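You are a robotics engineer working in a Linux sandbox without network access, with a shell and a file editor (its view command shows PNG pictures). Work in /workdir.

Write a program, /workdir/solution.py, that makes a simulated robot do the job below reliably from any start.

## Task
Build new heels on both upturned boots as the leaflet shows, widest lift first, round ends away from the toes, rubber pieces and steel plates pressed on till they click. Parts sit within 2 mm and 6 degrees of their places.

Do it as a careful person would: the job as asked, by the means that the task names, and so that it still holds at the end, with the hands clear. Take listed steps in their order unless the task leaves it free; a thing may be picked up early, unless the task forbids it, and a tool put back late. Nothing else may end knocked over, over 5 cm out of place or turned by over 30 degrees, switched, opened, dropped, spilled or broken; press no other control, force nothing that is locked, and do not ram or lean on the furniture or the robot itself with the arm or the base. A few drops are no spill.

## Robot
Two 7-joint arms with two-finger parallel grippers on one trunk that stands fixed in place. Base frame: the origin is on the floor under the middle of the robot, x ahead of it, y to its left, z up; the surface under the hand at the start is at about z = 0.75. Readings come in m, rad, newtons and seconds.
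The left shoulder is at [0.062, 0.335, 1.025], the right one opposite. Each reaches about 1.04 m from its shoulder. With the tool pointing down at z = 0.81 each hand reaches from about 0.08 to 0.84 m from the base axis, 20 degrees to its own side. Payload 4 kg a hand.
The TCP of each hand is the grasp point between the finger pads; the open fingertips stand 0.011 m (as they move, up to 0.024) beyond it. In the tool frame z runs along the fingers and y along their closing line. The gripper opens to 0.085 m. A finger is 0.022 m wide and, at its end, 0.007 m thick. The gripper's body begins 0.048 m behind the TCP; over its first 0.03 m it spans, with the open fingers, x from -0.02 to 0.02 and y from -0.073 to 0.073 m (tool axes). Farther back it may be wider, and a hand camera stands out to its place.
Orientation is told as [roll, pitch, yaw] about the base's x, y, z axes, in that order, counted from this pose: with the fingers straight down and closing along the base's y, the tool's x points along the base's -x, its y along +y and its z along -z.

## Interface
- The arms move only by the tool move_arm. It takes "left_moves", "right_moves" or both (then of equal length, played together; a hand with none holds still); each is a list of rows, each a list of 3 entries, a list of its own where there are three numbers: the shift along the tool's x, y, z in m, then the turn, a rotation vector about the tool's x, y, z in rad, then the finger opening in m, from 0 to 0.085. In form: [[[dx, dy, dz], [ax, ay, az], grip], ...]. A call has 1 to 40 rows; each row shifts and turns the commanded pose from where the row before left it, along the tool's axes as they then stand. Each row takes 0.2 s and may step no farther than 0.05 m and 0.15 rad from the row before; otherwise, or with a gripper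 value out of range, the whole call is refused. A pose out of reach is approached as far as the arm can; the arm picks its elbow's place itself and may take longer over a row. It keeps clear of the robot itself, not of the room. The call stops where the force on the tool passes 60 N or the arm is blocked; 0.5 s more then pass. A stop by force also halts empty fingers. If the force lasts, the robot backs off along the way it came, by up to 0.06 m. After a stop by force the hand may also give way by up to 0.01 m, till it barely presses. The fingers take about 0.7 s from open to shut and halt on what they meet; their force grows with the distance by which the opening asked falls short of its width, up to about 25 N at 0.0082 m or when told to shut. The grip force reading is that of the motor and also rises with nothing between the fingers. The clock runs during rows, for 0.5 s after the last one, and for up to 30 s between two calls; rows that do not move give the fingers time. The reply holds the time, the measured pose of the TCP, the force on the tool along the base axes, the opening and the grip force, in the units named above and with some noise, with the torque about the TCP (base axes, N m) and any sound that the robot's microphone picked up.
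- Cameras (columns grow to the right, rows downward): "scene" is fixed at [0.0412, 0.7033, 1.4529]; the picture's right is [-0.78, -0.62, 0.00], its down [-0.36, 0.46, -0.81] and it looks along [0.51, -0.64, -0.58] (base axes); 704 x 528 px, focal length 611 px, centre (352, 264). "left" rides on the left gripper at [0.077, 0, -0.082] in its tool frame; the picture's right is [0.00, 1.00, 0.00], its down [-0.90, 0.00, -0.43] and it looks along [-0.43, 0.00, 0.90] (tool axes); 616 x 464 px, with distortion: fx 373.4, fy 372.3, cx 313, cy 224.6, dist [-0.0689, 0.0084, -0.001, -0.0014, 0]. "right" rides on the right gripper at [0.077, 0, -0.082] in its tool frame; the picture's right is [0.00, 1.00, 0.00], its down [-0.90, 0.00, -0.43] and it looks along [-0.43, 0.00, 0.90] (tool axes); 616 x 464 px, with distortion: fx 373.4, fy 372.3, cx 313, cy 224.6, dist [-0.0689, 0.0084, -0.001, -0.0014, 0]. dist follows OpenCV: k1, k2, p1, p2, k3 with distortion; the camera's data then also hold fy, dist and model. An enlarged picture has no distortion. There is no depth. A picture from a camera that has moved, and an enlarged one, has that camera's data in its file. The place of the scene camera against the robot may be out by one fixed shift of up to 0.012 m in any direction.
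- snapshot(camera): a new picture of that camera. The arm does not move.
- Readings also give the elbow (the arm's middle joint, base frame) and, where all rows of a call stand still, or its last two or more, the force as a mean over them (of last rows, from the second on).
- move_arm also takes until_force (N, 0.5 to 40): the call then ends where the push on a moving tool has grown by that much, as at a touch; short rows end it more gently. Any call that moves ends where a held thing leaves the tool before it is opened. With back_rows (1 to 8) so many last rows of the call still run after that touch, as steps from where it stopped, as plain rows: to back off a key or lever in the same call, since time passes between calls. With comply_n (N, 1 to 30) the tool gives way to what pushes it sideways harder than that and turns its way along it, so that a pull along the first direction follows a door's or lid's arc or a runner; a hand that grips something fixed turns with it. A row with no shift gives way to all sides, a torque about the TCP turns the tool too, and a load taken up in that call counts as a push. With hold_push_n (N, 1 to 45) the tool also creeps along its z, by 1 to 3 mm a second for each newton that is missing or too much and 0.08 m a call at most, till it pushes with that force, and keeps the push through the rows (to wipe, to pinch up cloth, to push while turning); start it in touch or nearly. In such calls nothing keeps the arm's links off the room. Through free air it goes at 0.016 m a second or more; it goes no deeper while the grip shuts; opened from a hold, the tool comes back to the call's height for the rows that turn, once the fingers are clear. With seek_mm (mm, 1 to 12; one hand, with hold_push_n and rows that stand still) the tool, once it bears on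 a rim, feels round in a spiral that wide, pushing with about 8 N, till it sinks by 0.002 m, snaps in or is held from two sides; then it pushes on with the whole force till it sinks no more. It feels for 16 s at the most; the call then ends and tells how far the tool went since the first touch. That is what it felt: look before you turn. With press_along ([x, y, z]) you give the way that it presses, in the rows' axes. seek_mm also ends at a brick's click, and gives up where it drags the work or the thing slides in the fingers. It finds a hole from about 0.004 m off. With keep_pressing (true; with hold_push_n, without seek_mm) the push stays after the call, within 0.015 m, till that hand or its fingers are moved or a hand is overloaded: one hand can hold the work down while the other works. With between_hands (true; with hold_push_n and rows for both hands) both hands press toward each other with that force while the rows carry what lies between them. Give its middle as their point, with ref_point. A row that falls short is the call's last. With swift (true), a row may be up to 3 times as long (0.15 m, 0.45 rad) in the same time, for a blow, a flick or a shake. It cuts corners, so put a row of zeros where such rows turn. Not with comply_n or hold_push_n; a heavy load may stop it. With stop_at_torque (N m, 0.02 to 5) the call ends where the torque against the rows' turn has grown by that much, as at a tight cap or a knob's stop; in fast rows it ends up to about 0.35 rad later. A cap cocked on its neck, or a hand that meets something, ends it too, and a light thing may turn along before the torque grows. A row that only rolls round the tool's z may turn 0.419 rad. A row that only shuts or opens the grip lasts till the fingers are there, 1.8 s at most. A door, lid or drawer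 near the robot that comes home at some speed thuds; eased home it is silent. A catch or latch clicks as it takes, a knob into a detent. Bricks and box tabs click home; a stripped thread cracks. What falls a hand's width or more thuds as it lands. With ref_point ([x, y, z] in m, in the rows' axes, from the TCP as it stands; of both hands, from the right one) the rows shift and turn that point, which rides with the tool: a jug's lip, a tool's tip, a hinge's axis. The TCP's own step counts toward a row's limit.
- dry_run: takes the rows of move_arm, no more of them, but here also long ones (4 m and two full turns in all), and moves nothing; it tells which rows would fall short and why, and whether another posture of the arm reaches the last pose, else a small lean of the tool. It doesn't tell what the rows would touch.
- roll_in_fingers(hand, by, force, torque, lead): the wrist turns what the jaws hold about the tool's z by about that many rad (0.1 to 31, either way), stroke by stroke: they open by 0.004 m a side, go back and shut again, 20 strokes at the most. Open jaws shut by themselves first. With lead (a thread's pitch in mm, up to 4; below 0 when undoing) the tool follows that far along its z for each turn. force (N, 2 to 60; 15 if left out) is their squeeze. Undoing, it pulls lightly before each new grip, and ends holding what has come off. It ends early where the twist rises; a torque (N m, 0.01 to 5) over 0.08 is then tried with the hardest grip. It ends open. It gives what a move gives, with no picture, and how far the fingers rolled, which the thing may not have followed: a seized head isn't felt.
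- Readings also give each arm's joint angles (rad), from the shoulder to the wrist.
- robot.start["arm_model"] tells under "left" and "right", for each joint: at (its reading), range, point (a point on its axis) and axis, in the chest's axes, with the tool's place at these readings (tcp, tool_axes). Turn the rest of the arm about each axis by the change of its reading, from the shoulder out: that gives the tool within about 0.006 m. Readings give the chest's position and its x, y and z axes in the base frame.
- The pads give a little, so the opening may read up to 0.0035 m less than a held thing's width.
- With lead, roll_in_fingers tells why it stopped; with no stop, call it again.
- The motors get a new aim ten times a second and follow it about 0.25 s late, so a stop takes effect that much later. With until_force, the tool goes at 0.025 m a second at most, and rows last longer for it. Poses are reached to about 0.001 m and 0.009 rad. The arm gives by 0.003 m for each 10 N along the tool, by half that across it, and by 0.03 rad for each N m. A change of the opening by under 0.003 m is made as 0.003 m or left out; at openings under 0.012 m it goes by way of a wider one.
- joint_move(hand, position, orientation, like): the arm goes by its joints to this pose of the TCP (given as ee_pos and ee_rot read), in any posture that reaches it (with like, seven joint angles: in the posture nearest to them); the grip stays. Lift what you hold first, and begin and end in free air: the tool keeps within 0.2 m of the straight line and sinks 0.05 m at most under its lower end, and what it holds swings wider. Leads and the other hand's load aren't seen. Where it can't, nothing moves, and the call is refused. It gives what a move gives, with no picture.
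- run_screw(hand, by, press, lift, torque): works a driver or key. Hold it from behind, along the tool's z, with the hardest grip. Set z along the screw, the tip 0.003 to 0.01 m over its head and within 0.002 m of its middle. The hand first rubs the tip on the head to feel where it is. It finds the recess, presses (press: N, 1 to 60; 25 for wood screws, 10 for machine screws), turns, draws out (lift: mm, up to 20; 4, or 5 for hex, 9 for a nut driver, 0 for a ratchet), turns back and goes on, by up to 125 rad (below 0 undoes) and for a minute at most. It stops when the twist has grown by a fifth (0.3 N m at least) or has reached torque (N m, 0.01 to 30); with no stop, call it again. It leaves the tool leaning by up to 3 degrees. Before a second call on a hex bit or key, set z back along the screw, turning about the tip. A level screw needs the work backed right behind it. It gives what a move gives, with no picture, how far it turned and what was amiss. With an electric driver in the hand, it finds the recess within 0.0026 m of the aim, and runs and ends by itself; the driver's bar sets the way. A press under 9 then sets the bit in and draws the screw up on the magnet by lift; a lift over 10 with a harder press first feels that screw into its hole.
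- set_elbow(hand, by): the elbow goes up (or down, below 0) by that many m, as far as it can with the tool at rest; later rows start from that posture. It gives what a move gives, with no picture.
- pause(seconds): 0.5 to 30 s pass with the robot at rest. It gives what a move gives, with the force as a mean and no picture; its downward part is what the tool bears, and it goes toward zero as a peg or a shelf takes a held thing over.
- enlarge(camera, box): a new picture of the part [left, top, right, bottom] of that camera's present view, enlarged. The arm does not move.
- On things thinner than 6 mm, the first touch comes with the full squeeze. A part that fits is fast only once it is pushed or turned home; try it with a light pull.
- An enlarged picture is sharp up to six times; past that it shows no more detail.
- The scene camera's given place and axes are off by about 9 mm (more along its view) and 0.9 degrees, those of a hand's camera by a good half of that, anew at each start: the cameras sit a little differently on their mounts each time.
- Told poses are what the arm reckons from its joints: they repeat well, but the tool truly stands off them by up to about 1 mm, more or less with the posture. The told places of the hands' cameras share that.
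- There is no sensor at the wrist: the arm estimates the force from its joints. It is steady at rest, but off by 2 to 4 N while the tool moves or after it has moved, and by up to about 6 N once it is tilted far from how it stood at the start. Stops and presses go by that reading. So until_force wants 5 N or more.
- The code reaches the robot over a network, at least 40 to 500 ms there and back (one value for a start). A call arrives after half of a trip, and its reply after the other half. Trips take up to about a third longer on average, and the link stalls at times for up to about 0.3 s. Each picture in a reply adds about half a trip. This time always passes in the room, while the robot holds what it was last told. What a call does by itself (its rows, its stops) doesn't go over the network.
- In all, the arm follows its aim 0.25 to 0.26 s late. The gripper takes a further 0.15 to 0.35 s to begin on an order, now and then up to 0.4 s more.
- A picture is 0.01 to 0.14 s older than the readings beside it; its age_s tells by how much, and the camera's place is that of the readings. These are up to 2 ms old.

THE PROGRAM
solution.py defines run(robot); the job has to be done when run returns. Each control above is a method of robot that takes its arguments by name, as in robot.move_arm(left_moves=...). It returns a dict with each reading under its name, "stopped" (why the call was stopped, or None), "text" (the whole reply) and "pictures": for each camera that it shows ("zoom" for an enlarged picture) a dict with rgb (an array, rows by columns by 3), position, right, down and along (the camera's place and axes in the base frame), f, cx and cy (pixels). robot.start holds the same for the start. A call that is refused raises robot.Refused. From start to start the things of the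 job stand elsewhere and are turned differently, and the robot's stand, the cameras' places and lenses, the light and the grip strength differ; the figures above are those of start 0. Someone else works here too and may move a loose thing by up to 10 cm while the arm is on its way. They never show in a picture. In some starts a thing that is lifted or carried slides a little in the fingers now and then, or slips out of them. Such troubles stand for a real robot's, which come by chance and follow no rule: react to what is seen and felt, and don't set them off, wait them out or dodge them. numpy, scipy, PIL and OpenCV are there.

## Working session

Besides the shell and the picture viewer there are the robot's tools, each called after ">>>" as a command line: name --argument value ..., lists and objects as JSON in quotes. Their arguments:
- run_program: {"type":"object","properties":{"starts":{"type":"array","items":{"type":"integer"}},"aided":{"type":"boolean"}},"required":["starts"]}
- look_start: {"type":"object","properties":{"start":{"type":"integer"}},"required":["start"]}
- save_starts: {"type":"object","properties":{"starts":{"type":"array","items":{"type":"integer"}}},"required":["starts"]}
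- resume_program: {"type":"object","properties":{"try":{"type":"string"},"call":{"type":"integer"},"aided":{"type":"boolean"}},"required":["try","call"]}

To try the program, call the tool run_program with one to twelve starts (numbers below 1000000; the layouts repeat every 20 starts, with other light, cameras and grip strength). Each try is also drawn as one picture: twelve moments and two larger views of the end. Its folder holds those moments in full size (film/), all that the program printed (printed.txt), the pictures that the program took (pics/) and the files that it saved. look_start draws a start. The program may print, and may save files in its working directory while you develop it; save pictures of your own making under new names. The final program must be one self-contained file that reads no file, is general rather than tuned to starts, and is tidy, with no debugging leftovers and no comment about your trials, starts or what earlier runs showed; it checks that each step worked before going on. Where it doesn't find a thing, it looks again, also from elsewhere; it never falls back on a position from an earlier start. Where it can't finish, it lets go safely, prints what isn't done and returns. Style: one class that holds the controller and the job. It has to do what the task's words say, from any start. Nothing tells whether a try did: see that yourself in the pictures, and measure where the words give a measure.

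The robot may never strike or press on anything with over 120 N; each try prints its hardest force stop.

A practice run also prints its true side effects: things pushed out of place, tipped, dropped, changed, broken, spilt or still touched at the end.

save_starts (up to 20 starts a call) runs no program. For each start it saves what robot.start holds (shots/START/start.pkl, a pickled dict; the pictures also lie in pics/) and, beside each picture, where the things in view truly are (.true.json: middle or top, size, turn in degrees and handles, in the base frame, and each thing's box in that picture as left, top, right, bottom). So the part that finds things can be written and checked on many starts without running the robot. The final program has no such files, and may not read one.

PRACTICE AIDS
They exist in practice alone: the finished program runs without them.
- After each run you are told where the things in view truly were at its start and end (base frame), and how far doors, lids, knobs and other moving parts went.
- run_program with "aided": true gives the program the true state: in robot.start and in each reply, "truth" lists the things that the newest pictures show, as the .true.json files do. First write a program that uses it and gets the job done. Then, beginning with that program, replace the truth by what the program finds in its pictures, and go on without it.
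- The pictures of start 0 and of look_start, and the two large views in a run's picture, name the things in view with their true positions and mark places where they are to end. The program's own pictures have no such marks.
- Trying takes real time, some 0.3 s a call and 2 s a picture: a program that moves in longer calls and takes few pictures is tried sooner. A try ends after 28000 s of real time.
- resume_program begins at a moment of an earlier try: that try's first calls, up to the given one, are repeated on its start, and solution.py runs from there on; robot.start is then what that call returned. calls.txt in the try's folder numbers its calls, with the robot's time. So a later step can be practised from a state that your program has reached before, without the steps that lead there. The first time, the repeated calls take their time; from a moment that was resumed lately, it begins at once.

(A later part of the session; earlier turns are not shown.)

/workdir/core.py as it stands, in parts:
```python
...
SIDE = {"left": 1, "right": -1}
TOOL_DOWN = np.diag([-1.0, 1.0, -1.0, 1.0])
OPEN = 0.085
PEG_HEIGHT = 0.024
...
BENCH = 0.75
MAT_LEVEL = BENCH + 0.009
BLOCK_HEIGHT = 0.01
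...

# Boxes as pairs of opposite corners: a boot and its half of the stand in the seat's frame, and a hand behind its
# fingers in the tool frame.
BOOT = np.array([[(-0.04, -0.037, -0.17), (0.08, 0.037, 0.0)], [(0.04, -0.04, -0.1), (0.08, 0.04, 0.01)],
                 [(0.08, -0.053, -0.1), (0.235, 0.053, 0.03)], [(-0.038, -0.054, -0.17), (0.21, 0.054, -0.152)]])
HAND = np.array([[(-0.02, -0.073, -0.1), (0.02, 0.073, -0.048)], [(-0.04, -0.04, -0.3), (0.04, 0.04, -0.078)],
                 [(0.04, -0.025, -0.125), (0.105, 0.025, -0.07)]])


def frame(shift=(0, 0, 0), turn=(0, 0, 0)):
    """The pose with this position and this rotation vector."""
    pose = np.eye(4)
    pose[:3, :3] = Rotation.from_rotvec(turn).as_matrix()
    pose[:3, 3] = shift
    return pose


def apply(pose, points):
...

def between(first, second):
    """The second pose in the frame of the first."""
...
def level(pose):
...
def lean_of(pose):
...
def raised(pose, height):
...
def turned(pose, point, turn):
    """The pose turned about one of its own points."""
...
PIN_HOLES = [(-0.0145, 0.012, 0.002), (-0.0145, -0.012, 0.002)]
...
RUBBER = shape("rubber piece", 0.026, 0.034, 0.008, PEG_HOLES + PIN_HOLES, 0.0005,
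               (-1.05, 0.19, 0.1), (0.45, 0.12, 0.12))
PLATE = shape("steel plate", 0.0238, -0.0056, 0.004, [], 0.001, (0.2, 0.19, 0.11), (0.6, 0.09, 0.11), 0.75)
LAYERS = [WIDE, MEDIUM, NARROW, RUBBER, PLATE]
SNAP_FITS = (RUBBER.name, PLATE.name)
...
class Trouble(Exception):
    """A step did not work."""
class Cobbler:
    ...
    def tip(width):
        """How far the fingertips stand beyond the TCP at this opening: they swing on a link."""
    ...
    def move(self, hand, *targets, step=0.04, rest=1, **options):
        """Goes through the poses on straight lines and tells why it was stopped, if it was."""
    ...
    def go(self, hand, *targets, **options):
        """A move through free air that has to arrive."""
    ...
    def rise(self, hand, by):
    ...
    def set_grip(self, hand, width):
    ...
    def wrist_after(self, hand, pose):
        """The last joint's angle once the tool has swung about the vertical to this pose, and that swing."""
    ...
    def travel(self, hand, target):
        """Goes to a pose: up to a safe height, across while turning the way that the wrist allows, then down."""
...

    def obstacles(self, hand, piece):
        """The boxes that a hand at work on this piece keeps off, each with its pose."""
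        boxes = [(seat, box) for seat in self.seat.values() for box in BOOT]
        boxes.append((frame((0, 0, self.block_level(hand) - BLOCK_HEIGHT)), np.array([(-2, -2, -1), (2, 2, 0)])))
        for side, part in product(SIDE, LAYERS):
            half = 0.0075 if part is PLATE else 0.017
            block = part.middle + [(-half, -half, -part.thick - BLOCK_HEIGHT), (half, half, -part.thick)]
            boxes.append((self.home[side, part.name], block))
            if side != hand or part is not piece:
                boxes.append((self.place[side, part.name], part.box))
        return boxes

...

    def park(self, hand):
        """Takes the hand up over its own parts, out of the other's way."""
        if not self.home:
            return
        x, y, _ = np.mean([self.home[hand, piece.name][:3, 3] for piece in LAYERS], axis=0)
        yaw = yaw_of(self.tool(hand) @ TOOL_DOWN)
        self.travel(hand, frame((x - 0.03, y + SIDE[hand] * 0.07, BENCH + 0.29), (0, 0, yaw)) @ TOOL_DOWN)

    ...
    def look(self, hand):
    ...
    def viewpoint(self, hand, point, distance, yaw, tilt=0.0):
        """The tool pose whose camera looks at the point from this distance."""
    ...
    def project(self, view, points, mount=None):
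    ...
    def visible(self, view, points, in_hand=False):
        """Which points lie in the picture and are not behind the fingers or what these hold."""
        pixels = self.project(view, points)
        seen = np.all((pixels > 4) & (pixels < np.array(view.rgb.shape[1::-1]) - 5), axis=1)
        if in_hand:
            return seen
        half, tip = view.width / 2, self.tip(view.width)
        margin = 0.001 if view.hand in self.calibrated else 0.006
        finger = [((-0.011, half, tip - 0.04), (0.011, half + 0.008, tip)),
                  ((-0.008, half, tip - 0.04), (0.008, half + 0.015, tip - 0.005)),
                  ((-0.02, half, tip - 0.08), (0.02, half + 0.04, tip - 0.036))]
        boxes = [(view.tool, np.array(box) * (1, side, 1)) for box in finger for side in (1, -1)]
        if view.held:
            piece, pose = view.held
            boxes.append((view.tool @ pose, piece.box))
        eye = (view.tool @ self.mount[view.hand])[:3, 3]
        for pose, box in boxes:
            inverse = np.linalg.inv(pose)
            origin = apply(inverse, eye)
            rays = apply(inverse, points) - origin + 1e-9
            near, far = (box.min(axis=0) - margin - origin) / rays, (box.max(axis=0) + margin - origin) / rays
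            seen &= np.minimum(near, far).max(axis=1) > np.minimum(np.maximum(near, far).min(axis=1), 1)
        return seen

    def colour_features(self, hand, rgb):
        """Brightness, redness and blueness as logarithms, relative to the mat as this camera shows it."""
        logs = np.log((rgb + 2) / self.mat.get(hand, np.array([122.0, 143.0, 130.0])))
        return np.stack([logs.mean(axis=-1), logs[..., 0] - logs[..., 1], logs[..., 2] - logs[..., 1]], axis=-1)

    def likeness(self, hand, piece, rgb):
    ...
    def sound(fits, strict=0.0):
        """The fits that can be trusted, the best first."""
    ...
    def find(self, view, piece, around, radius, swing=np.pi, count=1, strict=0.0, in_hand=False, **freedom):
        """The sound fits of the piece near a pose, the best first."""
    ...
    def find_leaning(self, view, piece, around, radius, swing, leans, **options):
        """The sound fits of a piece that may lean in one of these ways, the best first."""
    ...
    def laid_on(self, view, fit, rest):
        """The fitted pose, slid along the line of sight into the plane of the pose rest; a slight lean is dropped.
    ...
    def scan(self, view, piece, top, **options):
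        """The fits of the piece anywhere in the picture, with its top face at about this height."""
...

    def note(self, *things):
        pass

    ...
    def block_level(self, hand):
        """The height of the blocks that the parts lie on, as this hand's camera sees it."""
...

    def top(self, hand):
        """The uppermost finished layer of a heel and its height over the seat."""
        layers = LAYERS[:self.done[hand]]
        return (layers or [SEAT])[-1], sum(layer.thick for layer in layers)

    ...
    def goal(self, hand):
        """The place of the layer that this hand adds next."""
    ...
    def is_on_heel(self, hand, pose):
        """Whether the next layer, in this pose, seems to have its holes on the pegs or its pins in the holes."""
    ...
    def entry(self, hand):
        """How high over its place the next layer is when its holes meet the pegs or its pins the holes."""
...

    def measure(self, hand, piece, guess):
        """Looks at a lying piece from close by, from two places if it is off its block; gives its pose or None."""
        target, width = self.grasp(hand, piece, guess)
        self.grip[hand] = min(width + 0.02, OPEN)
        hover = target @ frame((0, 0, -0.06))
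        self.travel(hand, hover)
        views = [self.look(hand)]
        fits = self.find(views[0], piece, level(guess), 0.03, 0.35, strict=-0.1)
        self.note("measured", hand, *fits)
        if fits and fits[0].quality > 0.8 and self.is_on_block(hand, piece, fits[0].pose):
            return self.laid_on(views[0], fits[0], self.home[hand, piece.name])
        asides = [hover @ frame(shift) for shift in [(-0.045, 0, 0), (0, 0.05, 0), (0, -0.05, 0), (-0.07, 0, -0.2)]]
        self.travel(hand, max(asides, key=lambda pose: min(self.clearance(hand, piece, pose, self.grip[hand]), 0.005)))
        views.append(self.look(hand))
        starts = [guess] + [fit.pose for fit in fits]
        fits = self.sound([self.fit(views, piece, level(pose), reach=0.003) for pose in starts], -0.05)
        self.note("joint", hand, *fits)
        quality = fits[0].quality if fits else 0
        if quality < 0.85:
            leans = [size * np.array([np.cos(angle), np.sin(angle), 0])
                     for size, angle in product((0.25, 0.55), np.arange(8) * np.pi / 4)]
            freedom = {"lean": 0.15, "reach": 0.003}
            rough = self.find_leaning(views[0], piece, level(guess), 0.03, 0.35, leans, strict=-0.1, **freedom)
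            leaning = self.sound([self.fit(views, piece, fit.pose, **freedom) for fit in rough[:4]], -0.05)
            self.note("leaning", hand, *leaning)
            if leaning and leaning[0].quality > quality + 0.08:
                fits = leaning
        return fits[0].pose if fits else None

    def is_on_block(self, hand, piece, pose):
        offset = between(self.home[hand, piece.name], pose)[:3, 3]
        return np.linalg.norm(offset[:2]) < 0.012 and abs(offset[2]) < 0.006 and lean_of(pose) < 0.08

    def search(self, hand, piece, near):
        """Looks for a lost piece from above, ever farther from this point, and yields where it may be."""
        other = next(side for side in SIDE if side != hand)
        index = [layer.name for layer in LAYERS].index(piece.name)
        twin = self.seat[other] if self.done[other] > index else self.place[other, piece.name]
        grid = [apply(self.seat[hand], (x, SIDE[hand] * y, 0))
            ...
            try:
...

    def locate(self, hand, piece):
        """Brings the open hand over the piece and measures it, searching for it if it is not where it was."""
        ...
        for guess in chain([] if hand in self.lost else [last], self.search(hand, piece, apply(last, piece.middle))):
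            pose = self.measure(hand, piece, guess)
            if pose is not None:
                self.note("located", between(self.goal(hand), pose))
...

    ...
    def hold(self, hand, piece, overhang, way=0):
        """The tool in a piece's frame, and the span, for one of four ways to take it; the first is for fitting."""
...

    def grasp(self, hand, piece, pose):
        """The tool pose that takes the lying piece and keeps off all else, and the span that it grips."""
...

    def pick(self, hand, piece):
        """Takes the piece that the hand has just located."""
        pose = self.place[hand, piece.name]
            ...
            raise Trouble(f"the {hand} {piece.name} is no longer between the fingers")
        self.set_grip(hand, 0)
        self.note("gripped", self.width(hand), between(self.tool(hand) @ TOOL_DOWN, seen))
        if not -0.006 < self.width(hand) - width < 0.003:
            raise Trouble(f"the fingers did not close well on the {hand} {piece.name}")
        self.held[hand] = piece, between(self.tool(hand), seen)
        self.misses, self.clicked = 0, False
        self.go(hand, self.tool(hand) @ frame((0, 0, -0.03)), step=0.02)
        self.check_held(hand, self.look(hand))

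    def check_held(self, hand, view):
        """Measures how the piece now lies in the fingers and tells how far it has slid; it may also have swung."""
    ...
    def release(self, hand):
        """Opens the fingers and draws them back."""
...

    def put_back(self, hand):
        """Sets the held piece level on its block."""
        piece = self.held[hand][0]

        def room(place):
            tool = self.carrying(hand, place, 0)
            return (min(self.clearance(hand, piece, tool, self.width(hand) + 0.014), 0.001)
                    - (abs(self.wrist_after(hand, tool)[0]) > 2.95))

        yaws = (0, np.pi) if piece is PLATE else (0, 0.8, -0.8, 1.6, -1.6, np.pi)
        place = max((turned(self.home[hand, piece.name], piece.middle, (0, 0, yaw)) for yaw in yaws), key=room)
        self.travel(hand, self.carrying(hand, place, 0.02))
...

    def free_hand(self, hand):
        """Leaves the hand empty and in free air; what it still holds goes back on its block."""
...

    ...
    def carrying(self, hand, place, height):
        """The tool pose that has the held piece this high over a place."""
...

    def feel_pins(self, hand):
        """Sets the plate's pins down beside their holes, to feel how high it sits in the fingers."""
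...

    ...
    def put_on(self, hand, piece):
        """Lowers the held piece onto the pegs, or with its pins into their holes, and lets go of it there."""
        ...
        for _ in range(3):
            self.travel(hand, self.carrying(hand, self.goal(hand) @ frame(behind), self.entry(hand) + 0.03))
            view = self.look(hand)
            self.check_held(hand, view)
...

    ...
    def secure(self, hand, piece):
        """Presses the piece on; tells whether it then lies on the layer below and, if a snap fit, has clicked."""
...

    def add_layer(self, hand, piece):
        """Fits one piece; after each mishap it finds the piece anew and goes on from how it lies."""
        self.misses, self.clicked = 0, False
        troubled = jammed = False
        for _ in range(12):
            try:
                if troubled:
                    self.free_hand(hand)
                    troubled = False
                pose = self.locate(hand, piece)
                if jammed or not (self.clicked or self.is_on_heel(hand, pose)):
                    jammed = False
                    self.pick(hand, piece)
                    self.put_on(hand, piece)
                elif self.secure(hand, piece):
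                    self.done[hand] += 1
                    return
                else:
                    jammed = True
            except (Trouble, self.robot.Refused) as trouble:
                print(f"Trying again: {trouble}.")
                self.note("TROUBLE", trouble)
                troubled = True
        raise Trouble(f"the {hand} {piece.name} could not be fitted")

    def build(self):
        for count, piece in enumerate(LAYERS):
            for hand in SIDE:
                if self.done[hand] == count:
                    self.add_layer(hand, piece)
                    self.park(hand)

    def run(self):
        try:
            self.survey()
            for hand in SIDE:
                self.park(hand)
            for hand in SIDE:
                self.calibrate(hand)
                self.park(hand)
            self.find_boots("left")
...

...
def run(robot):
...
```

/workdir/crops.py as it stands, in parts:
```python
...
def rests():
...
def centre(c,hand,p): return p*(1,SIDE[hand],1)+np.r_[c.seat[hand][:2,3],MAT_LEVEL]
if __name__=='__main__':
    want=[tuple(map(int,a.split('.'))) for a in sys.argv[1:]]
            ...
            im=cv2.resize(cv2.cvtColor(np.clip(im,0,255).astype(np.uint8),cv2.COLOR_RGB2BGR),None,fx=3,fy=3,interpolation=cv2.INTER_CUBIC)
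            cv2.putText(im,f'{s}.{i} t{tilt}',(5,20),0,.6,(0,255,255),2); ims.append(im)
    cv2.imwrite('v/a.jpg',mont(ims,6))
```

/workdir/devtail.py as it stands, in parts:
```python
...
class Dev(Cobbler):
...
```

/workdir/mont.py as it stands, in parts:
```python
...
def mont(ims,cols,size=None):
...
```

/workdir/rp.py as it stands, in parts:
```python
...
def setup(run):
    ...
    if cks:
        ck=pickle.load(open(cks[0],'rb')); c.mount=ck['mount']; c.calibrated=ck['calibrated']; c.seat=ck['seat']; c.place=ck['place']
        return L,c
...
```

View /workdir/v/a.jpg

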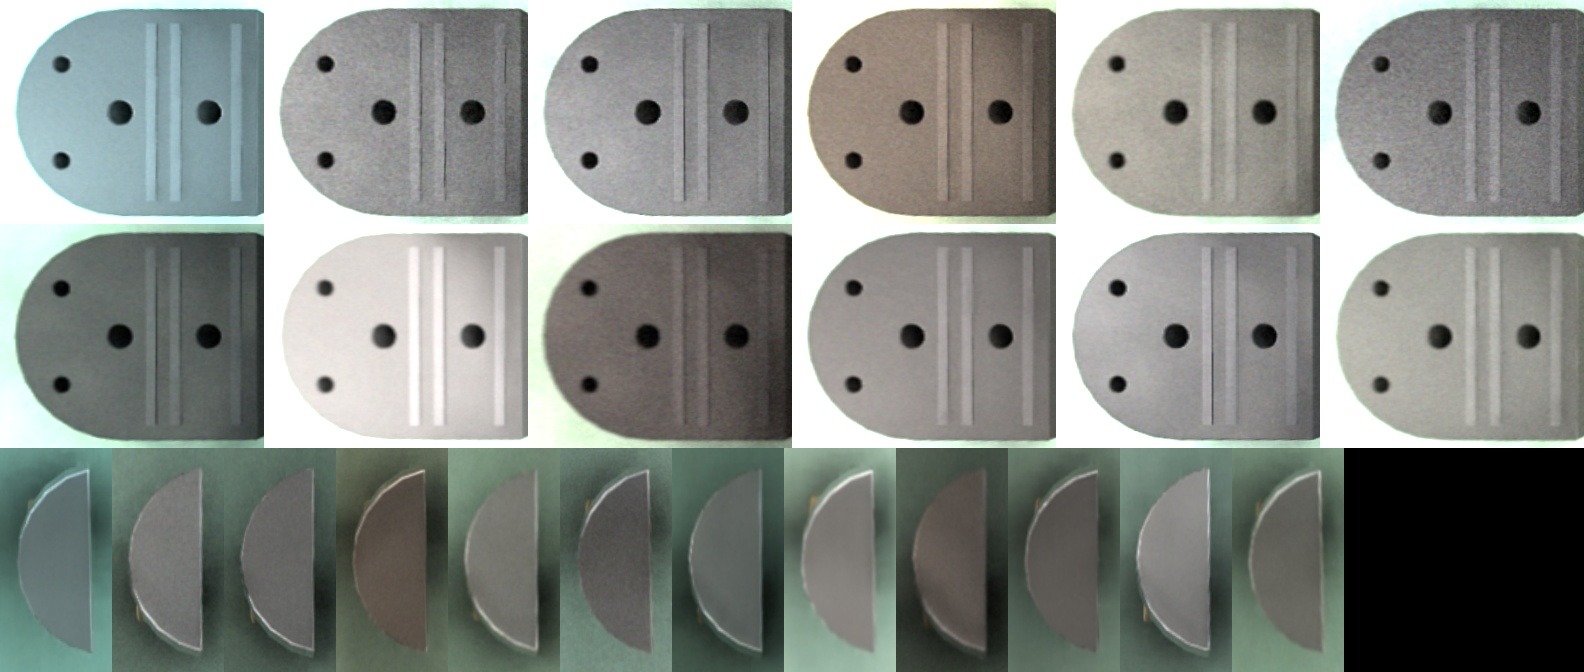

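```bash
cd /workdir && cp core.py core_v4.py && python3 - <<'EOF'
s=open('core.py').read()
def rep(a,b):
    global s
    assert s.count(a)==1,(s.count(a),a)
    s=s.replace(a,b)
def swap(start,end,new):
    global s
    i=s.index(start); j=s.index(end,i)
    s=s[:i]+new+s[j:]

swap('# Boxes as pairs','\n\ndef frame(','''# Boxes as pairs of opposite corners: a boot and its half of the stand in the seat's frame, and a hand behind its
# fingers in the tool frame.
BOOT = np.array([[(-0.04, -0.02, -0.17), (0, 0.02, 0.0)], [(-0.031, -0.031, -0.17), (0, 0.031, 0.0)],
                 [(-0.018, -0.038, -0.17), (0.08, 0.038, 0.0)], [(0.04, -0.041, -0.1), (0.08, 0.041, 0.01)],
                 [(0.08, -0.054, -0.1), (0.235, 0.054, 0.03)]])
BASE = np.array([(-0.038, -0.062, -0.17), (0.21, 0.062, -0.156)])
HAND = np.array([[(-0.02, -0.073, -0.1), (0.02, 0.073, -0.048)], [(-0.04, -0.04, -0.3), (0.04, 0.04, -0.078)],
                 [(0.04, -0.025, -0.125), (0.105, 0.025, -0.07)]])
# The board, and a free spot on it behind a boot, as distances ahead of the seat and outward from it.
BOARD = np.array([(-0.18, -0.2), (0.235, 0.265)])
FREE_SPOT = (-0.105, 0.0)
LEANS = [np.zeros(3)] + [size * np.array([np.cos(angle), np.sin(angle), 0])
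                         for size, angle in product((0.25, 0.55), np.arange(8) * np.pi / 4)]
''')

swap('    def obstacles(','    def park(','''    def beside(self, hand, ahead, outward, height):
        """The point this far ahead of a seat and outward from it, at this height over the floor."""
        return np.r_[apply(self.seat[hand], (ahead, SIDE[hand] * outward, 0))[:2], height]

    def is_on_board(self, hand, point, margin=0.0):
        local = apply(np.linalg.inv(self.seat[hand]), point)[:2] * (1, SIDE[hand])
        return np.all((local > BOARD[0] + margin) & (local < BOARD[1] - margin))

    def obstacles(self, hand, piece):
        """The boxes, each with its pose, of all that stands on the board but this piece."""
        boxes = [(seat, box) for seat in self.seat.values() for box in [*BOOT, BASE]]
        for side, part in product(SIDE, LAYERS):
            half = 0.0075 if part is PLATE else 0.017
            block = part.middle + [(-half, -half, -part.thick - BLOCK_HEIGHT), (half, half, -part.thick)]
            boxes.append((self.home[side, part.name], block))
            if side != hand or part is not piece:
                boxes.append((self.place[side, part.name], part.box))
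        return boxes

    def gap(self, hand, piece, points):
        """How far these points stay from the obstacles."""
        gaps = []
        for place, (low, high) in self.obstacles(hand, piece):
            local = apply(np.linalg.inv(place), points)
            gaps.append(np.maximum(low - local, local - high).max(axis=-1).min())
        return min(gaps)

    def clearance(self, hand, piece, pose, width):
        """How far a hand in this pose, with this opening, stays from all but the piece; 2 mm is as good as more."""
        finger = np.array([(-0.011, width / 2, -0.048), (0.011, width / 2 + 0.008, self.tip(width) + self.extra[hand])])
        shares = np.array(list(product(np.linspace(0, 1, 5), repeat=3)))
        boxes = [*HAND, finger, finger * (1, -1, 1)]
        points = apply(pose, np.concatenate([low + shares * (high - low) for low, high in boxes]))
        return min(self.gap(hand, piece, points), points[:, 2].min() - self.mat_level(hand) + 0.003, 0.002)

''')

swap('''        eye = (view.tool @ self.mount[view.hand])[:3, 3]
        for pose, box in boxes:''','    def colour_features','''        return seen & self.in_sight(view, points, boxes, margin)

    def in_sight(self, view, points, boxes, margin):
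        """Which points the camera sees past these boxes."""
        eye = (view.tool @ self.mount[view.hand])[:3, 3]
        seen = np.ones(len(points), bool)
        for pose, box in boxes:
            inverse = np.linalg.inv(pose)
            origin = apply(inverse, eye)
            rays = apply(inverse, points) - origin + 1e-9
            near, far = (box.min(axis=0) - margin - origin) / rays, (box.max(axis=0) + margin - origin) / rays
            seen &= np.minimum(near, far).max(axis=1) > np.minimum(np.maximum(near, far).min(axis=1), 1)
        return seen

''')

rep('''    def note(self, *things):
''','''    def patches(self, view, piece):
        """Patches of the piece's colour on the board that nothing else accounts for, as poses with y along them."""
        hand, pitch = view.hand, 0.0015
        ahead, outward = np.meshgrid(*[np.arange(low, high, pitch) for low, high in BOARD.T])
        grid = apply(self.seat[hand], np.dstack([ahead, SIDE[hand] * outward, 0 * ahead]))
        grid[..., 2] = self.mat_level(hand) + 0.01
        pixels = self.project(view, grid.reshape(-1, 3)).reshape(*ahead.shape, 2).astype(np.float32)
        mask = self.likeness(hand, piece, cv2.remap(view.soft, pixels, None, cv2.INTER_LINEAR)) > 0.6
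        boxes = [(pose, box) for pose, box in self.obstacles(hand, piece) if box is not BASE or piece is RUBBER]
        mask[mask] = self.visible(view, grid[mask]) & self.in_sight(view, grid[mask], boxes, 0.003)
        count, labels = cv2.connectedComponents(cv2.erode(mask.astype(np.uint8), np.ones((2, 2), np.uint8)))
        found = []
        for points in sorted((grid[labels == label] for label in range(1, count)), key=len, reverse=True):
            if len(points) * pitch ** 2 > 0.05 * piece.size.prod():
                x, y = np.linalg.eigh(np.cov(points[:, :2].T))[1][:, 0]
                found.append(frame(points.mean(axis=0), (0, 0, np.arctan2(y, x))))
        return found

    def is_face_down(self, view, piece, pose):
        """Whether the plate shows its pins, or the rubber piece no tread."""
        def brightness(xs, ys):
            columns, rows = self.project(view, apply(pose, [(x, y, 0) for x, y in product(xs, ys)])).T
            return np.log(map_coordinates(view.soft.mean(axis=2), [rows, columns], order=1) + 5)

        if piece is PLATE:
            ticks = np.linspace(-0.002, 0.002, 9)
            self.note("pins", [brightness(x + ticks, y + ticks).std() * 100 for x, y, _ in PIN_HOLES])
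            return np.mean([brightness(x + ticks, y + ticks).std() for x, y, _ in PIN_HOLES]) > 0.05
        across = np.linspace(-0.018, 0.018, 25)
        tread = np.median(brightness((0.0075, 0.0135), across)) - np.median(brightness((0.0105,), across))
        self.note("tread", tread)
        return piece is RUBBER and tread < 0.05

    def note(self, *things):
''')

rep('''    def top(self, hand):''','''    def mat_level(self, hand):
        return self.block_level(hand) - BLOCK_HEIGHT

    def top(self, hand):''')

swap('    def measure(','    def is_on_block(','''    def measure(self, hand, piece, guess):
        """Looks at a lying piece from close by, from two places if it is off its block; gives its pose or None."""
        target, width = self.grasp(hand, piece, guess)
        self.grip[hand] = min(width + 0.02, OPEN)
        hover = target @ frame((0, 0, -0.06))
        self.travel(hand, hover)
        views = [self.look(hand)]
        fits = self.find(views[0], piece, level(guess), 0.03, 0.35, strict=-0.1)
        self.note("measured", hand, *fits)
        if fits and fits[0].quality > 0.8 and self.is_on_block(hand, piece, fits[0].pose):
            return self.laid_on(views[0], fits[0], self.home[hand, piece.name])
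        asides = [hover @ frame(shift) for shift in [(-0.045, 0, 0), (0, 0.05, 0), (0, -0.05, 0), (-0.07, 0, -0.2)]]
        self.travel(hand, max(asides, key=lambda pose: self.clearance(hand, piece, pose, self.grip[hand])))
        views.append(self.look(hand))
        starts = [guess] + [fit.pose for fit in fits]
        fits = self.sound([self.fit(views, piece, level(pose), reach=0.003) for pose in starts], -0.05)
        self.note("joint", hand, *fits)
        quality = fits[0].quality if fits else 0
        if quality < 0.85:
            freedom = {"lean": 0.15, "reach": 0.003}
            rough = self.find_leaning(views[0], piece, level(guess), 0.03, 0.35, LEANS[1:], strict=-0.1, **freedom)
            starts = [guess] + [fit.pose for fit in rough[:4]]
            leaning = self.sound([self.fit(views, piece, pose, **freedom) for pose in starts], -0.05)
            self.note("leaning", hand, *leaning)
            if leaning and leaning[0].quality > quality + 0.08:
                fits = leaning
        return fits[0].pose if fits else None

''')

swap('    def search(','    def locate(','''    def sightings(self, view, piece, patches):
        """The poses in which the picture may show the lost piece, the likeliest first."""
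        hand = view.hand
        other = next(side for side in SIDE if side != hand)
        options = {"strict": -0.1, "lean": 0.2, "reach": 0.004}
        fits = [fit for patch in patches[:2] for fit in self.find_leaning(
            view, piece, frame(patch[:3, 3] - piece.middle), 0.03, np.pi, LEANS, **options)[:1]]
        for top in (self.mat_level(hand) + 0.004, self.seat[hand][2, 3] + PEG_HEIGHT - 0.006):
            fits += self.scan(view, piece, top + piece.thick, **options)
        self.note("search", hand, *patches, *fits)
        known = [apply(self.place[other, piece.name], piece.middle)]
        for fit in sorted(fits, key=lambda fit: -fit.quality * fit.likeness):
            middle = apply(fit.pose, piece.middle)
            on_boots = self.gap(hand, piece, middle - (0, 0, 0.04)) < 0
            plausible = on_boots if middle[2] > BENCH + 0.08 else self.is_on_board(hand, middle, -0.02)
            if plausible and np.linalg.norm((known - middle)[:, :2], axis=1).min() > 0.025:
                known.append(middle)
                yield fit.pose

    def search(self, hand, piece, near):
        """Looks for a lost piece from above, ever farther from this point, and yields where it may be.

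        A patch of its colour that shows no outline may be the piece on its edge, and is pulled over.
        """
        grid = [self.beside(hand, x, y, 0) for x, y in product((-0.12, 0.0, 0.14), (-0.06, 0.08, 0.2))]
        spots = [near] + sorted(grid, key=lambda point: np.linalg.norm((point - near)[:2]))
        for _ in range(len(spots)):
            x, y, _ = spots.pop(0)
            try:
                self.travel(hand, self.viewpoint(hand, (x, y, MAT_LEVEL), 0.36, np.pi, 0.42))
            except Trouble:
                continue
            view = self.look(hand)
            patches = self.patches(view, piece)
            yield from self.sightings(view, piece, patches)
            for patch in patches[:1]:
                if np.linalg.norm(patch[:2, 3] - (x, y)) < 0.025:
                    self.drag(hand, piece, patch)
                spots.insert(0, patch[:3, 3])

''')
rep('''            pose = self.measure(hand, piece, guess)
            if pose is not None:''','''            pose = self.measure(hand, piece, guess)
            if pose is not None:''')

swap('    def grasp(','    def pick(','''    def pinch(self, hand, piece, pose, way, lean, overhang):
        """The tool pose that takes the lying piece with level fingertips, the span, and how far the piece slopes."""
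        tool, width = self.hold(hand, piece, overhang, way)
        tool = pose @ tool
        x, y, slope = tool[:3, 1] * (1, 1, np.sign(tool[2, 1]))
        point = apply(tool, (0, 0, self.tip(width) + self.extra[hand])) - (0, 0, slope * width / 2)
        point[2] = max(point[2], self.mat_level(hand))
        width = width * np.hypot(x, y) + piece.thick * slope
        corner = np.array([-np.clip(lean / 0.6, -1, 1) * 0.011, 0, self.tip(width) + self.extra[hand]])
        return frame(point, (0, 0, np.arctan2(-x, y))) @ TOOL_DOWN @ frame(turn=(0, lean, 0)) @ frame(-corner), width, slope

    def grasp(self, hand, piece, pose):
        """The tool pose that takes the lying piece and keeps off all else, and the span that it grips."""
        overhang = piece.overhang if self.is_on_block(hand, piece, pose) else -0.0005
        options = []
        for lean, way in product((0, 0.3, 0.6, -0.3, 0.9, -0.6), np.roll(range(4), -self.misses)):
            tool, width, slope = self.pinch(hand, piece, pose, way, lean, overhang)
            if abs(self.wrist_after(hand, tool)[0]) < 2.95:
                room = self.clearance(hand, piece, tool, min(width + 0.02, OPEN))
                options.append((round(room - 0.01 * max(slope - 0.25, 0), 3), -len(options), room, tool, width))
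        _, _, room, tool, width = max(options, key=lambda option: option[:2])
        self.note("grasp", room, _, tool @ TOOL_DOWN)
        if room < -0.003:
            self.drag(hand, piece, pose @ frame(piece.middle))
        return tool, width

    def drag(self, hand, piece, pose):
        """Presses the shut fingertips on a piece that can't be gripped as it lies, and draws it onto the free mat."""
        start = pose[:3, 3]
        free = self.beside(hand, *FREE_SPOT, start[2])
        ways = [np.array([np.cos(angle), np.sin(angle), 0]) for angle in np.arange(16) * np.pi / 8]

        def merit(way):
            room = np.mean([min(self.gap(hand, piece, (start + far * way) * (1, 1, 0) + (0, 0, MAT_LEVEL + 0.006)), 0.04)
                            for far in (0.025, 0.05)])
            return (room + 0.015 * abs(way @ pose[:3, 0]) - 0.1 * np.linalg.norm(start + 0.05 * way - free)
                    - (not self.is_on_board(hand, start + 0.05 * way, 0.03)))

        way = max(ways, key=merit)
        tools = [frame(start, (0, 0, yaw)) @ TOOL_DOWN @ frame(turn=(0, lean, 0)) @ frame((0, 0, -self.tip(0)))
                 for lean, yaw in product((0, 0.3, -0.3, 0.6, -0.6, 0.9), np.arange(8) * np.pi / 4)]
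        room, _, tool = max((min(self.clearance(hand, piece, frame(far * way) @ tool, 0) for far in (0, 0.05)), -k, tool)
                            for k, tool in enumerate(tools) if abs(self.wrist_after(hand, tool)[0]) < 2.95)
        self.note("drag", start * 1000, way, room, tool @ TOOL_DOWN)
        if room < -0.003:
            raise Trouble(f"the {hand} {piece.name} is out of the fingers' reach")
        self.grip[hand] = 0.0
        self.travel(hand, tool @ frame((0, 0, -0.07)))
        self.move(hand, tool @ frame((0, 0, 0.02)), step=0.01, rest=0, until_force=8)
        self.note("touched", between(tool, self.tool(hand)), self.state[hand + "_contact_force"])
        down = (self.tool(hand)[:3, :3].T @ (0, 0, -1)).tolist()
        self.move(hand, frame(0.05 * way) @ self.tool(hand), step=0.004, hold_push_n=6, press_along=down)
        self.note("dragged", between(tool, self.tool(hand)), self.state[hand + "_contact_force"], self.state["stopped"])
        self.rise(hand, 0.03)
        self.place[hand, piece.name] = frame(start + 0.05 * way - piece.middle)
        self.lost.add(hand)
        raise Trouble(f"the {hand} {piece.name} had to be drawn into the open")

''')

rep('''        """Takes the piece that the hand has just located."""''','''        """Takes the piece that the hand has just located, and tells whether it lay face down."""''')
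rep('''        self.set_grip(hand, 0)
        self.note("gripped", self.width(hand), between(self.tool(hand) @ TOOL_DOWN, seen))
        if not -0.006 < self.width(hand) - width < 0.003:
            raise Trouble(f"the fingers did not close well on the {hand} {piece.name}")
        self.held[hand] = piece, between(self.tool(hand), seen)
        self.misses, self.clicked = 0, False
        self.go(hand, self.tool(hand) @ frame((0, 0, -0.03)), step=0.02)
        self.check_held(hand, self.look(hand))
''','''        self.take(hand, piece, seen, width)
        self.check_held(hand, self.look(hand))
        return self.is_face_down(view, piece, seen)

    def take(self, hand, piece, pose, width):
        """Shuts the fingers on the piece, which lies between them in this pose, and lifts it."""
        self.set_grip(hand, 0)
        self.note("gripped", self.width(hand), width, between(self.tool(hand) @ TOOL_DOWN, pose))
        if not -0.007 < self.width(hand) - width < 0.004:
            raise Trouble(f"the fingers did not close well on the {hand} {piece.name}")
        self.held[hand] = piece, between(self.tool(hand), pose)
        self.misses, self.clicked = 0, False
        self.go(hand, raised(self.tool(hand), 0.02) @ frame((0, 0, -0.01)), step=0.02)
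''')

rep('''    def put_back(self, hand):
        """Sets the held piece level on its block."""''','''    def put_back(self, hand, yaws=(0, np.pi)):
        """Sets the held piece level on its block, turned by the first of these angles that the hand has room for."""''')
rep('''            return (min(self.clearance(hand, piece, tool, self.width(hand) + 0.014), 0.001)
                    - (abs(self.wrist_after(hand, tool)[0]) > 2.95))

        yaws = (0, np.pi) if piece is PLATE else (0, 0.8, -0.8, 1.6, -1.6, np.pi)
''','''            return (round(self.clearance(hand, piece, raised(tool, 0.004), self.width(hand) + 0.014), 3)
                    - (abs(self.wrist_after(hand, tool)[0]) > 2.95))

''')
rep('''    def put_back(self, hand, yaws=(0, np.pi)):''','''    def put_back(self, hand, yaws=(0, 0.8, -0.8, 1.6, -1.6, np.pi)):''')
rep('''        place = max((turned(self.home''','''        if piece is PLATE:                  # its pins have to straddle the block
            yaws = [yaw for yaw in yaws if abs(np.sin(2 * yaw)) < 0.1]
        place = max((turned(self.home''')

rep('''    def free_hand(self, hand):''','''    def turn_over(self, hand, piece):
        """Takes the held piece anew from the side, tips it past upright and lets it fall onto its other face."""
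        self.put_back(hand, (SIDE[hand] * np.pi / 2, -SIDE[hand] * np.pi / 2))
        pose = self.locate(hand, piece)
        ways = (2, 3) if piece is PLATE else (0, 1)
        side, width, _ = max((self.pinch(hand, piece, pose, way, 1.1, 0.005) for way in ways),
                             key=lambda pinch: -SIDE[hand] * pinch[0][1, 2])
        self.grip[hand] = width + 0.02
        self.travel(hand, raised(side, 0.04))
        self.move(hand, side @ frame((0, 0, 0.004)), step=0.01, until_force=15)
        self.take(hand, piece, pose, width)
        spot = self.beside(hand, FREE_SPOT[0] - 0.02, FREE_SPOT[1] + 0.04, self.mat_level(hand))
        tool = frame(spot - side[:3, 3]) @ side @ frame(turn=(0, -1.87, 0))
        rim = np.r_[piece.points, piece.points - (0, 0, piece.thick)]
        tool = raised(tool, spot[2] + 0.002 - apply(tool @ self.held[hand][1], rim)[:, 2].min())
        tool = raised(tool, 0.002 - self.clearance(hand, piece, tool, width))
        self.travel(hand, raised(tool, 0.025))
        self.move(hand, tool, step=0.01, until_force=12)
        self.note("tipping", self.tool(hand) @ self.held[hand][1], self.state["stopped"])
        self.release(hand)
        self.place[hand, piece.name] = frame(spot - piece.middle)
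        self.lost.add(hand)

    def free_hand(self, hand):''')

rep('''    def feel_pins(self, hand):''','''    def carry(self, hand, piece, target):
        """Brings the held piece low over the board to the free mat behind the boot, and only there up to the heel."""
        start = self.tool(hand)
        if start[2, 3] < self.seat[hand][2, 3] and lean_of(start @ TOOL_DOWN) < 0.1:
            outward = SIDE[hand] * between(self.seat[hand], start)[1, 3]
            way = [frame(self.beside(hand, FREE_SPOT[0], y, start[2, 3]) - start[:3, 3]) @ start
                   for y in (max(outward, 0.072), 0.072)]
            if all(self.clearance(hand, piece, pose, self.width(hand)) > 0.001 for pose in way):
                self.go(hand, *way, rest=0)
        self.travel(hand, target)

    def feel_pins(self, hand):''')
rep('''            self.travel(hand, self.carrying(hand, self.goal(hand) @ frame(behind), self.entry(hand) + 0.03))
''','''            self.carry(hand, piece, self.carrying(hand, self.goal(hand) @ frame(behind), self.entry(hand) + 0.03))
''')

swap('    def add_layer(','    def run(self):','''    def add_layer(self, hand, piece):
        """Fits one piece; after each mishap it finds the piece anew and goes on from how it lies."""
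        self.misses, self.clicked = 0, False
        troubled = jammed = False
        for attempt in range(20):
            try:
                if troubled:
                    self.free_hand(hand)
                    troubled = False
                pose = self.locate(hand, piece)
                if not jammed and (self.clicked or self.is_on_heel(hand, pose)):
                    if self.secure(hand, piece):
                        self.done[hand] += 1
                        return
                    jammed = True
                    continue
                jammed = False
                face_down = self.pick(hand, piece)
                if piece.name in SNAP_FITS and not self.is_on_block(hand, piece, pose):
                    self.put_back(hand)
                elif face_down and attempt:
                    self.turn_over(hand, piece)
                else:
                    self.put_on(hand, piece)
            except (Trouble, self.robot.Refused) as trouble:
                print(f"Trying again: {trouble}.")
                self.note("TROUBLE", trouble)
                troubled = True
        self.free_hand(hand)

    def build(self):
        for count, piece in enumerate(LAYERS):
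            for hand in SIDE:
                if self.done[hand] == count:
                    self.add_layer(hand, piece)
                    self.park(hand)
        if min(self.done.values()) < len(LAYERS):
            raise Trouble("a piece could not be fitted")

''')
open('core.py','w').write(s)
EOF
grep -n "LEANS\b" core.py | head; python3 -m py_compile core.py
python3 - <<'EOF'
import os; os.chdir('/workdir')
exec(open('crops.py').read().split("if __name__")[0])
from mont import mont
ims=[]
for s,i in ((2,105),(4,105),(9,104)):
    c,V=views(s,i)
    for v in V:
        im=cv2.resize(cv2.cvtColor(v.rgb.astype(np.uint8),cv2.COLOR_RGB2BGR),None,fx=1,fy=1)
        for seat in [c.seat['left']]:
            for b in [*BOOT[:3],BASE]:
                for z in ((1,) if b is BASE else (0,1)):
                    P=np.array([(b[0,0],b[0,1],b[z,2]),(b[1,0],b[0,1],b[z,2]),(b[1,0],b[1,1],b[z,2]),(b[0,0],b[1,1],b[z,2])])
                    cv2.polylines(im,[np.round(c.project(v,apply(seat,P))).astype(np.int32)],True,(0,255,255) if b is BASE else (0,0,255),1)
        P=np.array([c.beside('left',x,y,MAT_LEVEL) for x,y in [(BOARD[0,0],y) for y in np.linspace(*BOARD[:,1],10)]+[(x,BOARD[1,1]) for x in np.linspace(*BOARD[:,0],10)]])
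        cv2.polylines(im,[np.round(c.project(v,P)).astype(np.int32)],False,(255,0,0),1)
        ims.append(im)
cv2.imwrite('v/a.jpg',mont(ims,3))
EOF
```

```text
37:LEANS = [np.zeros(3)] + [size * np.array([np.cos(angle), np.sin(angle), 0])
744:            rough = self.find_leaning(views[0], piece, level(guess), 0.03, 0.35, LEANS[1:], strict=-0.1, **freedom)
762:            view, piece, frame(patch[:3, 3] - piece.middle), 0.03, np.pi, LEANS, **options)[:1]]
```

View /workdir/v/a.jpg

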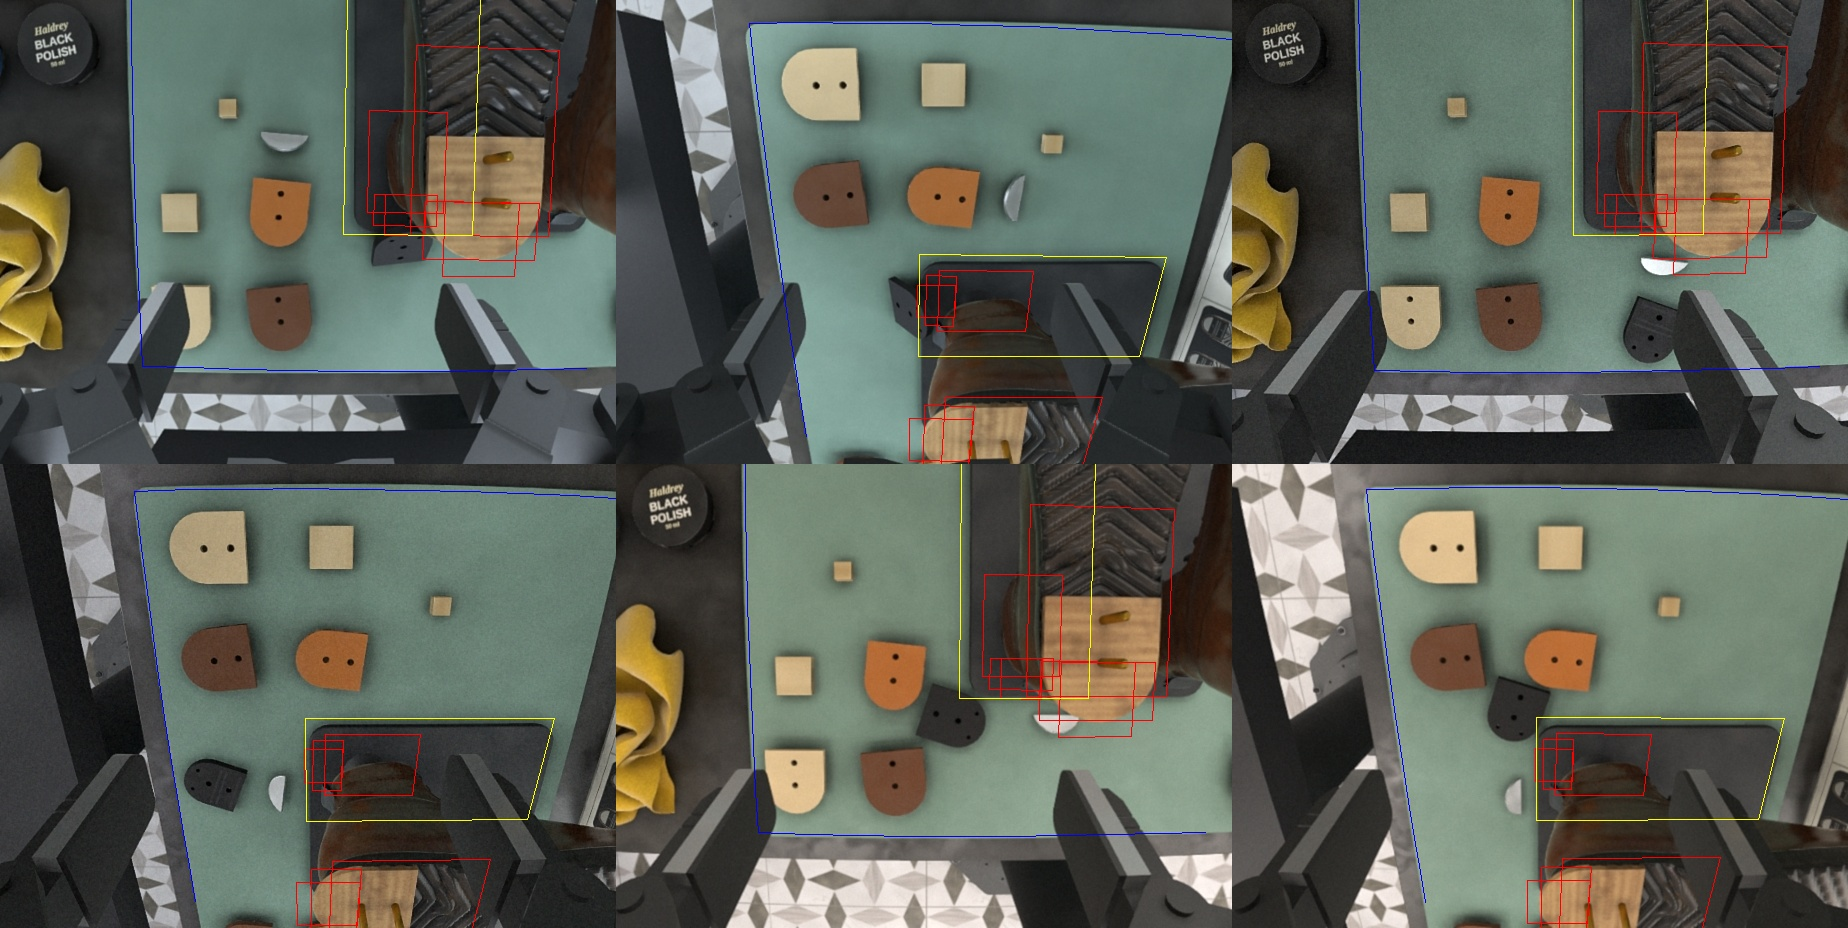

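```bash
cd /workdir && python3 - <<'EOF'
s=open('core.py').read()
def rep(a,b):
    global s
    assert s.count(a)==1,(s.count(a),a)
    s=s.replace(a,b)
rep("BASE = np.array([(-0.038, -0.062, -0.17), (0.21, 0.062, -0.156)])","BASE = np.array([(-0.036, -0.179, -0.17), (0.21, 0.055, -0.156)])")
rep("""# Boxes as pairs of opposite corners: a boot and its half of the stand in the seat's frame, and a hand behind its
# fingers in the tool frame.""","""# Boxes as pairs of opposite corners: a boot in its seat's frame, the stand's base in that of the left seat, and a
# hand behind its fingers in the tool frame.""")
rep("""        boxes = [(seat, box) for seat in self.seat.values() for box in [*BOOT, BASE]]
""","""        boxes = [(self.seat["left"], BASE), *product(self.seat.values(), BOOT)]
""")
open('core.py','w').write(s)
s=open('rp.py').read()
s=s.replace("c.place=ck['place']","c.place=ck['place']; c.home=ck['home']")
open('rp.py','w').write(s)
EOF
cat > t_find.py <<'EOF'
exec(open('crops.py').read().split("if __name__")[0])
from multiprocessing import Pool
import time
BY={p.name:p for p in LAYERS}
Dev.note=lambda *a:None
def one(r):
    s,i,hand,name,p,yaw,tilt=r
    c,V=views(s,i); piece=BY[name]; true=centre(c,hand,p); out=[]
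    for v in V:
        t=time.time()
        P=c.patches(v,piece)
        S=list(c.sightings(v,piece,P))
        f=lambda x:'%3.0f'%(1000*np.linalg.norm((x-true)[:2]))
        out.append('P %-12s S %-24s %.1fs'%(' '.join(f(x[:3,3]) for x in P),' '.join(f(apply(x,piece.middle))+'/%2.0f'%np.degrees(lean_of(x)) for x in S),time.time()-t))
    return '%2d.%3d %-6s %-16s t%3d  '%(s,i,name[:6],np.round(p*1000).astype(int),tilt)+' | '.join(out)
if __name__=='__main__':
    cv2.setNumThreads(1)
    R=sorted([r for r in rests() if r[3][0]=='s' or r[6] in (127,128,147,166,172,28) or r[0]==4],key=lambda r:r[3])
    with Pool(2) as P: print('\n'.join(P.map(one,R)))
EOF
time OMP_NUM_THREADS=1 OPENBLAS_NUM_THREADS=1 python3 t_find.py
```

```text
 0.159 narrow [-43  16  26]    t128  P  14          S                          4.3s | P   9          S   7/43                   4.3s
 4.148 narrow [-33  25  11]    t180  P  14          S   1/ 6                   1.8s | P  11          S   4/ 2                   4.4s
 4.168 narrow [-34  62   8]    t 11  P   4          S   1/ 8 216/ 0            1.5s | P   5          S   3/28 218/ 1            3.3s
 9.171 narrow [-35 -23  11]    t166  P 129          S 121/ 0   3/10            4.4s | P 125  19      S 125/ 0   8/14            7.7s
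 0. 97 rubber [-24 160  16]    t 28  P   9          S   3/29                   2.3s | P   9          S   2/28                   2.2s
 2.105 rubber [-45  11  26]    t127  P  16 138      S 108/ 2                   7.9s | P   9 304 216 159 S                          7.7s
 3.122 rubber [-53  51   9]    t172  P   4 143 204  S   1/ 9 207/12            4.4s | P   5 235 205  S   1/ 9                   7.9s
 4.105 rubber [-137  -15    4] t  0  P   7          S   1/ 1                   1.6s | P   5 131      S   0/ 1                   4.7s
 4.126 rubber [-17 196  13]    t 20  P   7 330 181  S   2/15                   5.5s | P 323   7 377  S 332/ 1   1/20            1.7s
 7.135 rubber [-26 154  18]    t147  P  11 153 306  S   3/33 310/12            4.9s | P  10 307 321  S   2/33 313/13            5.0s
 0. 57 steel  [-40 -26  10]    t137  P 179 202  78 136 S 198/32 225/17            6.2s | P 208 221 175 182 S                          6.2s
 0. 77 steel  [ 49 126   4]    t 32  P 246   4 238  S   2/26                   3.9s | P 186 228   3  S 187/30                   6.1s
 1. 56 steel  [-56 109  15]    t153  P 122   3 182  S   1/21                   4.7s | P 130 267   2  70 S   2/ 5 275/19            6.2s
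 1. 76 steel  [-51 -17   4]    t 32  P 128 240 185  S                          6.1s | P 156   4 346  S   2/18 182/18            4.3s
 2. 65 steel  [ 48 119   4]    t 32  P   3 236 233 270 S   2/35                   5.3s | P   2 345 264  S   2/18                   3.9s
 2. 85 steel  [ 50 131   4]    t 32  P   3 253 278  S   2/26                   4.2s | P   4 231      S   3/29                   6.1s
 3. 58 steel  [ 68 166   6]    t 41  P 253   3      S   2/ 9                   3.9s | P 247 378   4  S 403/35 261/14            6.3s
 3. 81 steel  [ 61 109   4]    t180  P 242   2 101 215 S   1/ 3 249/32            4.0s | P 240   4  97 332 199 S   3/ 2 253/32            3.9s
 4. 65 steel  [-68 -23   4]    t 28  P 173  14      S   2/26                   3.9s | P 117 250   3 184 215 S 125/14   3/10            6.2s
 4. 85 steel  [19 68  4]       t 32  P 206   5 242  S   3/36                   5.4s | P   6 235 190 201 S   5/ 6 242/32            3.8s
 7. 74 steel  [123 159   4]    t180  P 314   4      S   3/ 1 315/ 5 327/15     3.9s | P   2 419 300  S   2/ 4 429/17            3.9s
 7. 95 steel  [-67 -21   4]    t 28  P 133 247  13  S   2/25 130/ 7 272/16     6.1s | P 208   1 126 149 S   2/26                   4.6s
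 9. 62 steel  [-64 -32   4]    t 32  P 182          S   1/ 6                   3.8s | P 118   4 287  S   1/31 130/18            6.1s
 9. 84 steel  [56 96  4]       t180  P 245   2 256  S   1/ 4 271/36            3.9s | P 239   5 218 163 S   4/ 2 251/32            3.9s
12. 61 steel  [ 52 125   4]    t 32  P 234   3      S   1/34 242/15            4.8s | P 357   3 233  S   2/29 351/17            6.1s
12. 81 steel  [-65 -31   4]    t 32  P 125  90      S 137/ 3                   6.1s | P 347   6 171  S   3/ 4                   6.0s
 3.183 wide l [-58 -48   7]    t172  P              S  90/ 3 104/ 1  84/ 1     1.3s | P   6          S   6/12                   4.6s
 4.188 wide l [-74 -64  10]    t 12  P              S 104/ 4                   1.4s | P   2          S   3/12                   1.5s
 4.208 wide l [-118  122   13] t  0  P   6          S   1/ 3 264/ 1 166/ 8     5.0s | P 192   6      S 193/ 7   2/ 1            8.3s
 9.211 wide l [-47 -29  14]    t166  P 103          S  92/ 8   4/10 101/ 2     4.7s | P  95  13      S   0/16  92/ 8            8.0s
real	2m22.534s
user	4m39.590s
sys	0m1.897s
```

```bash
cd /workdir && cat > t_patch.py <<'EOF'
exec(open('crops.py').read().split("if __name__")[0])
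BY={p.name:p for p in LAYERS}
want=[tuple(map(int,a.split('.'))) for a in sys.argv[1:]]
ims=[]
for s,i,hand,name,p,yaw,tilt in rests():
    if (s,i) not in want: continue
    c,V=views(s,i)
    for v in V:
        im=cv2.cvtColor(v.rgb.astype(np.uint8),cv2.COLOR_RGB2BGR)
        for P in c.patches(v,BY[name]):
            cv2.circle(im,tuple(np.round(c.project(v,P[None,:3,3])[0]).astype(int).tolist()),14,(0,0,255),2)
        cv2.putText(im,f'{s}.{i} t{tilt}',(5,20),0,.6,(0,255,255),2); ims.append(cv2.resize(im,None,fx=.75,fy=.75,interpolation=cv2.INTER_AREA))
cv2.imwrite('v/a.jpg',mont(ims,4))
EOF
python3 t_patch.py 0.57 3.81 7.95 2.105
```

```text
(no output)
```

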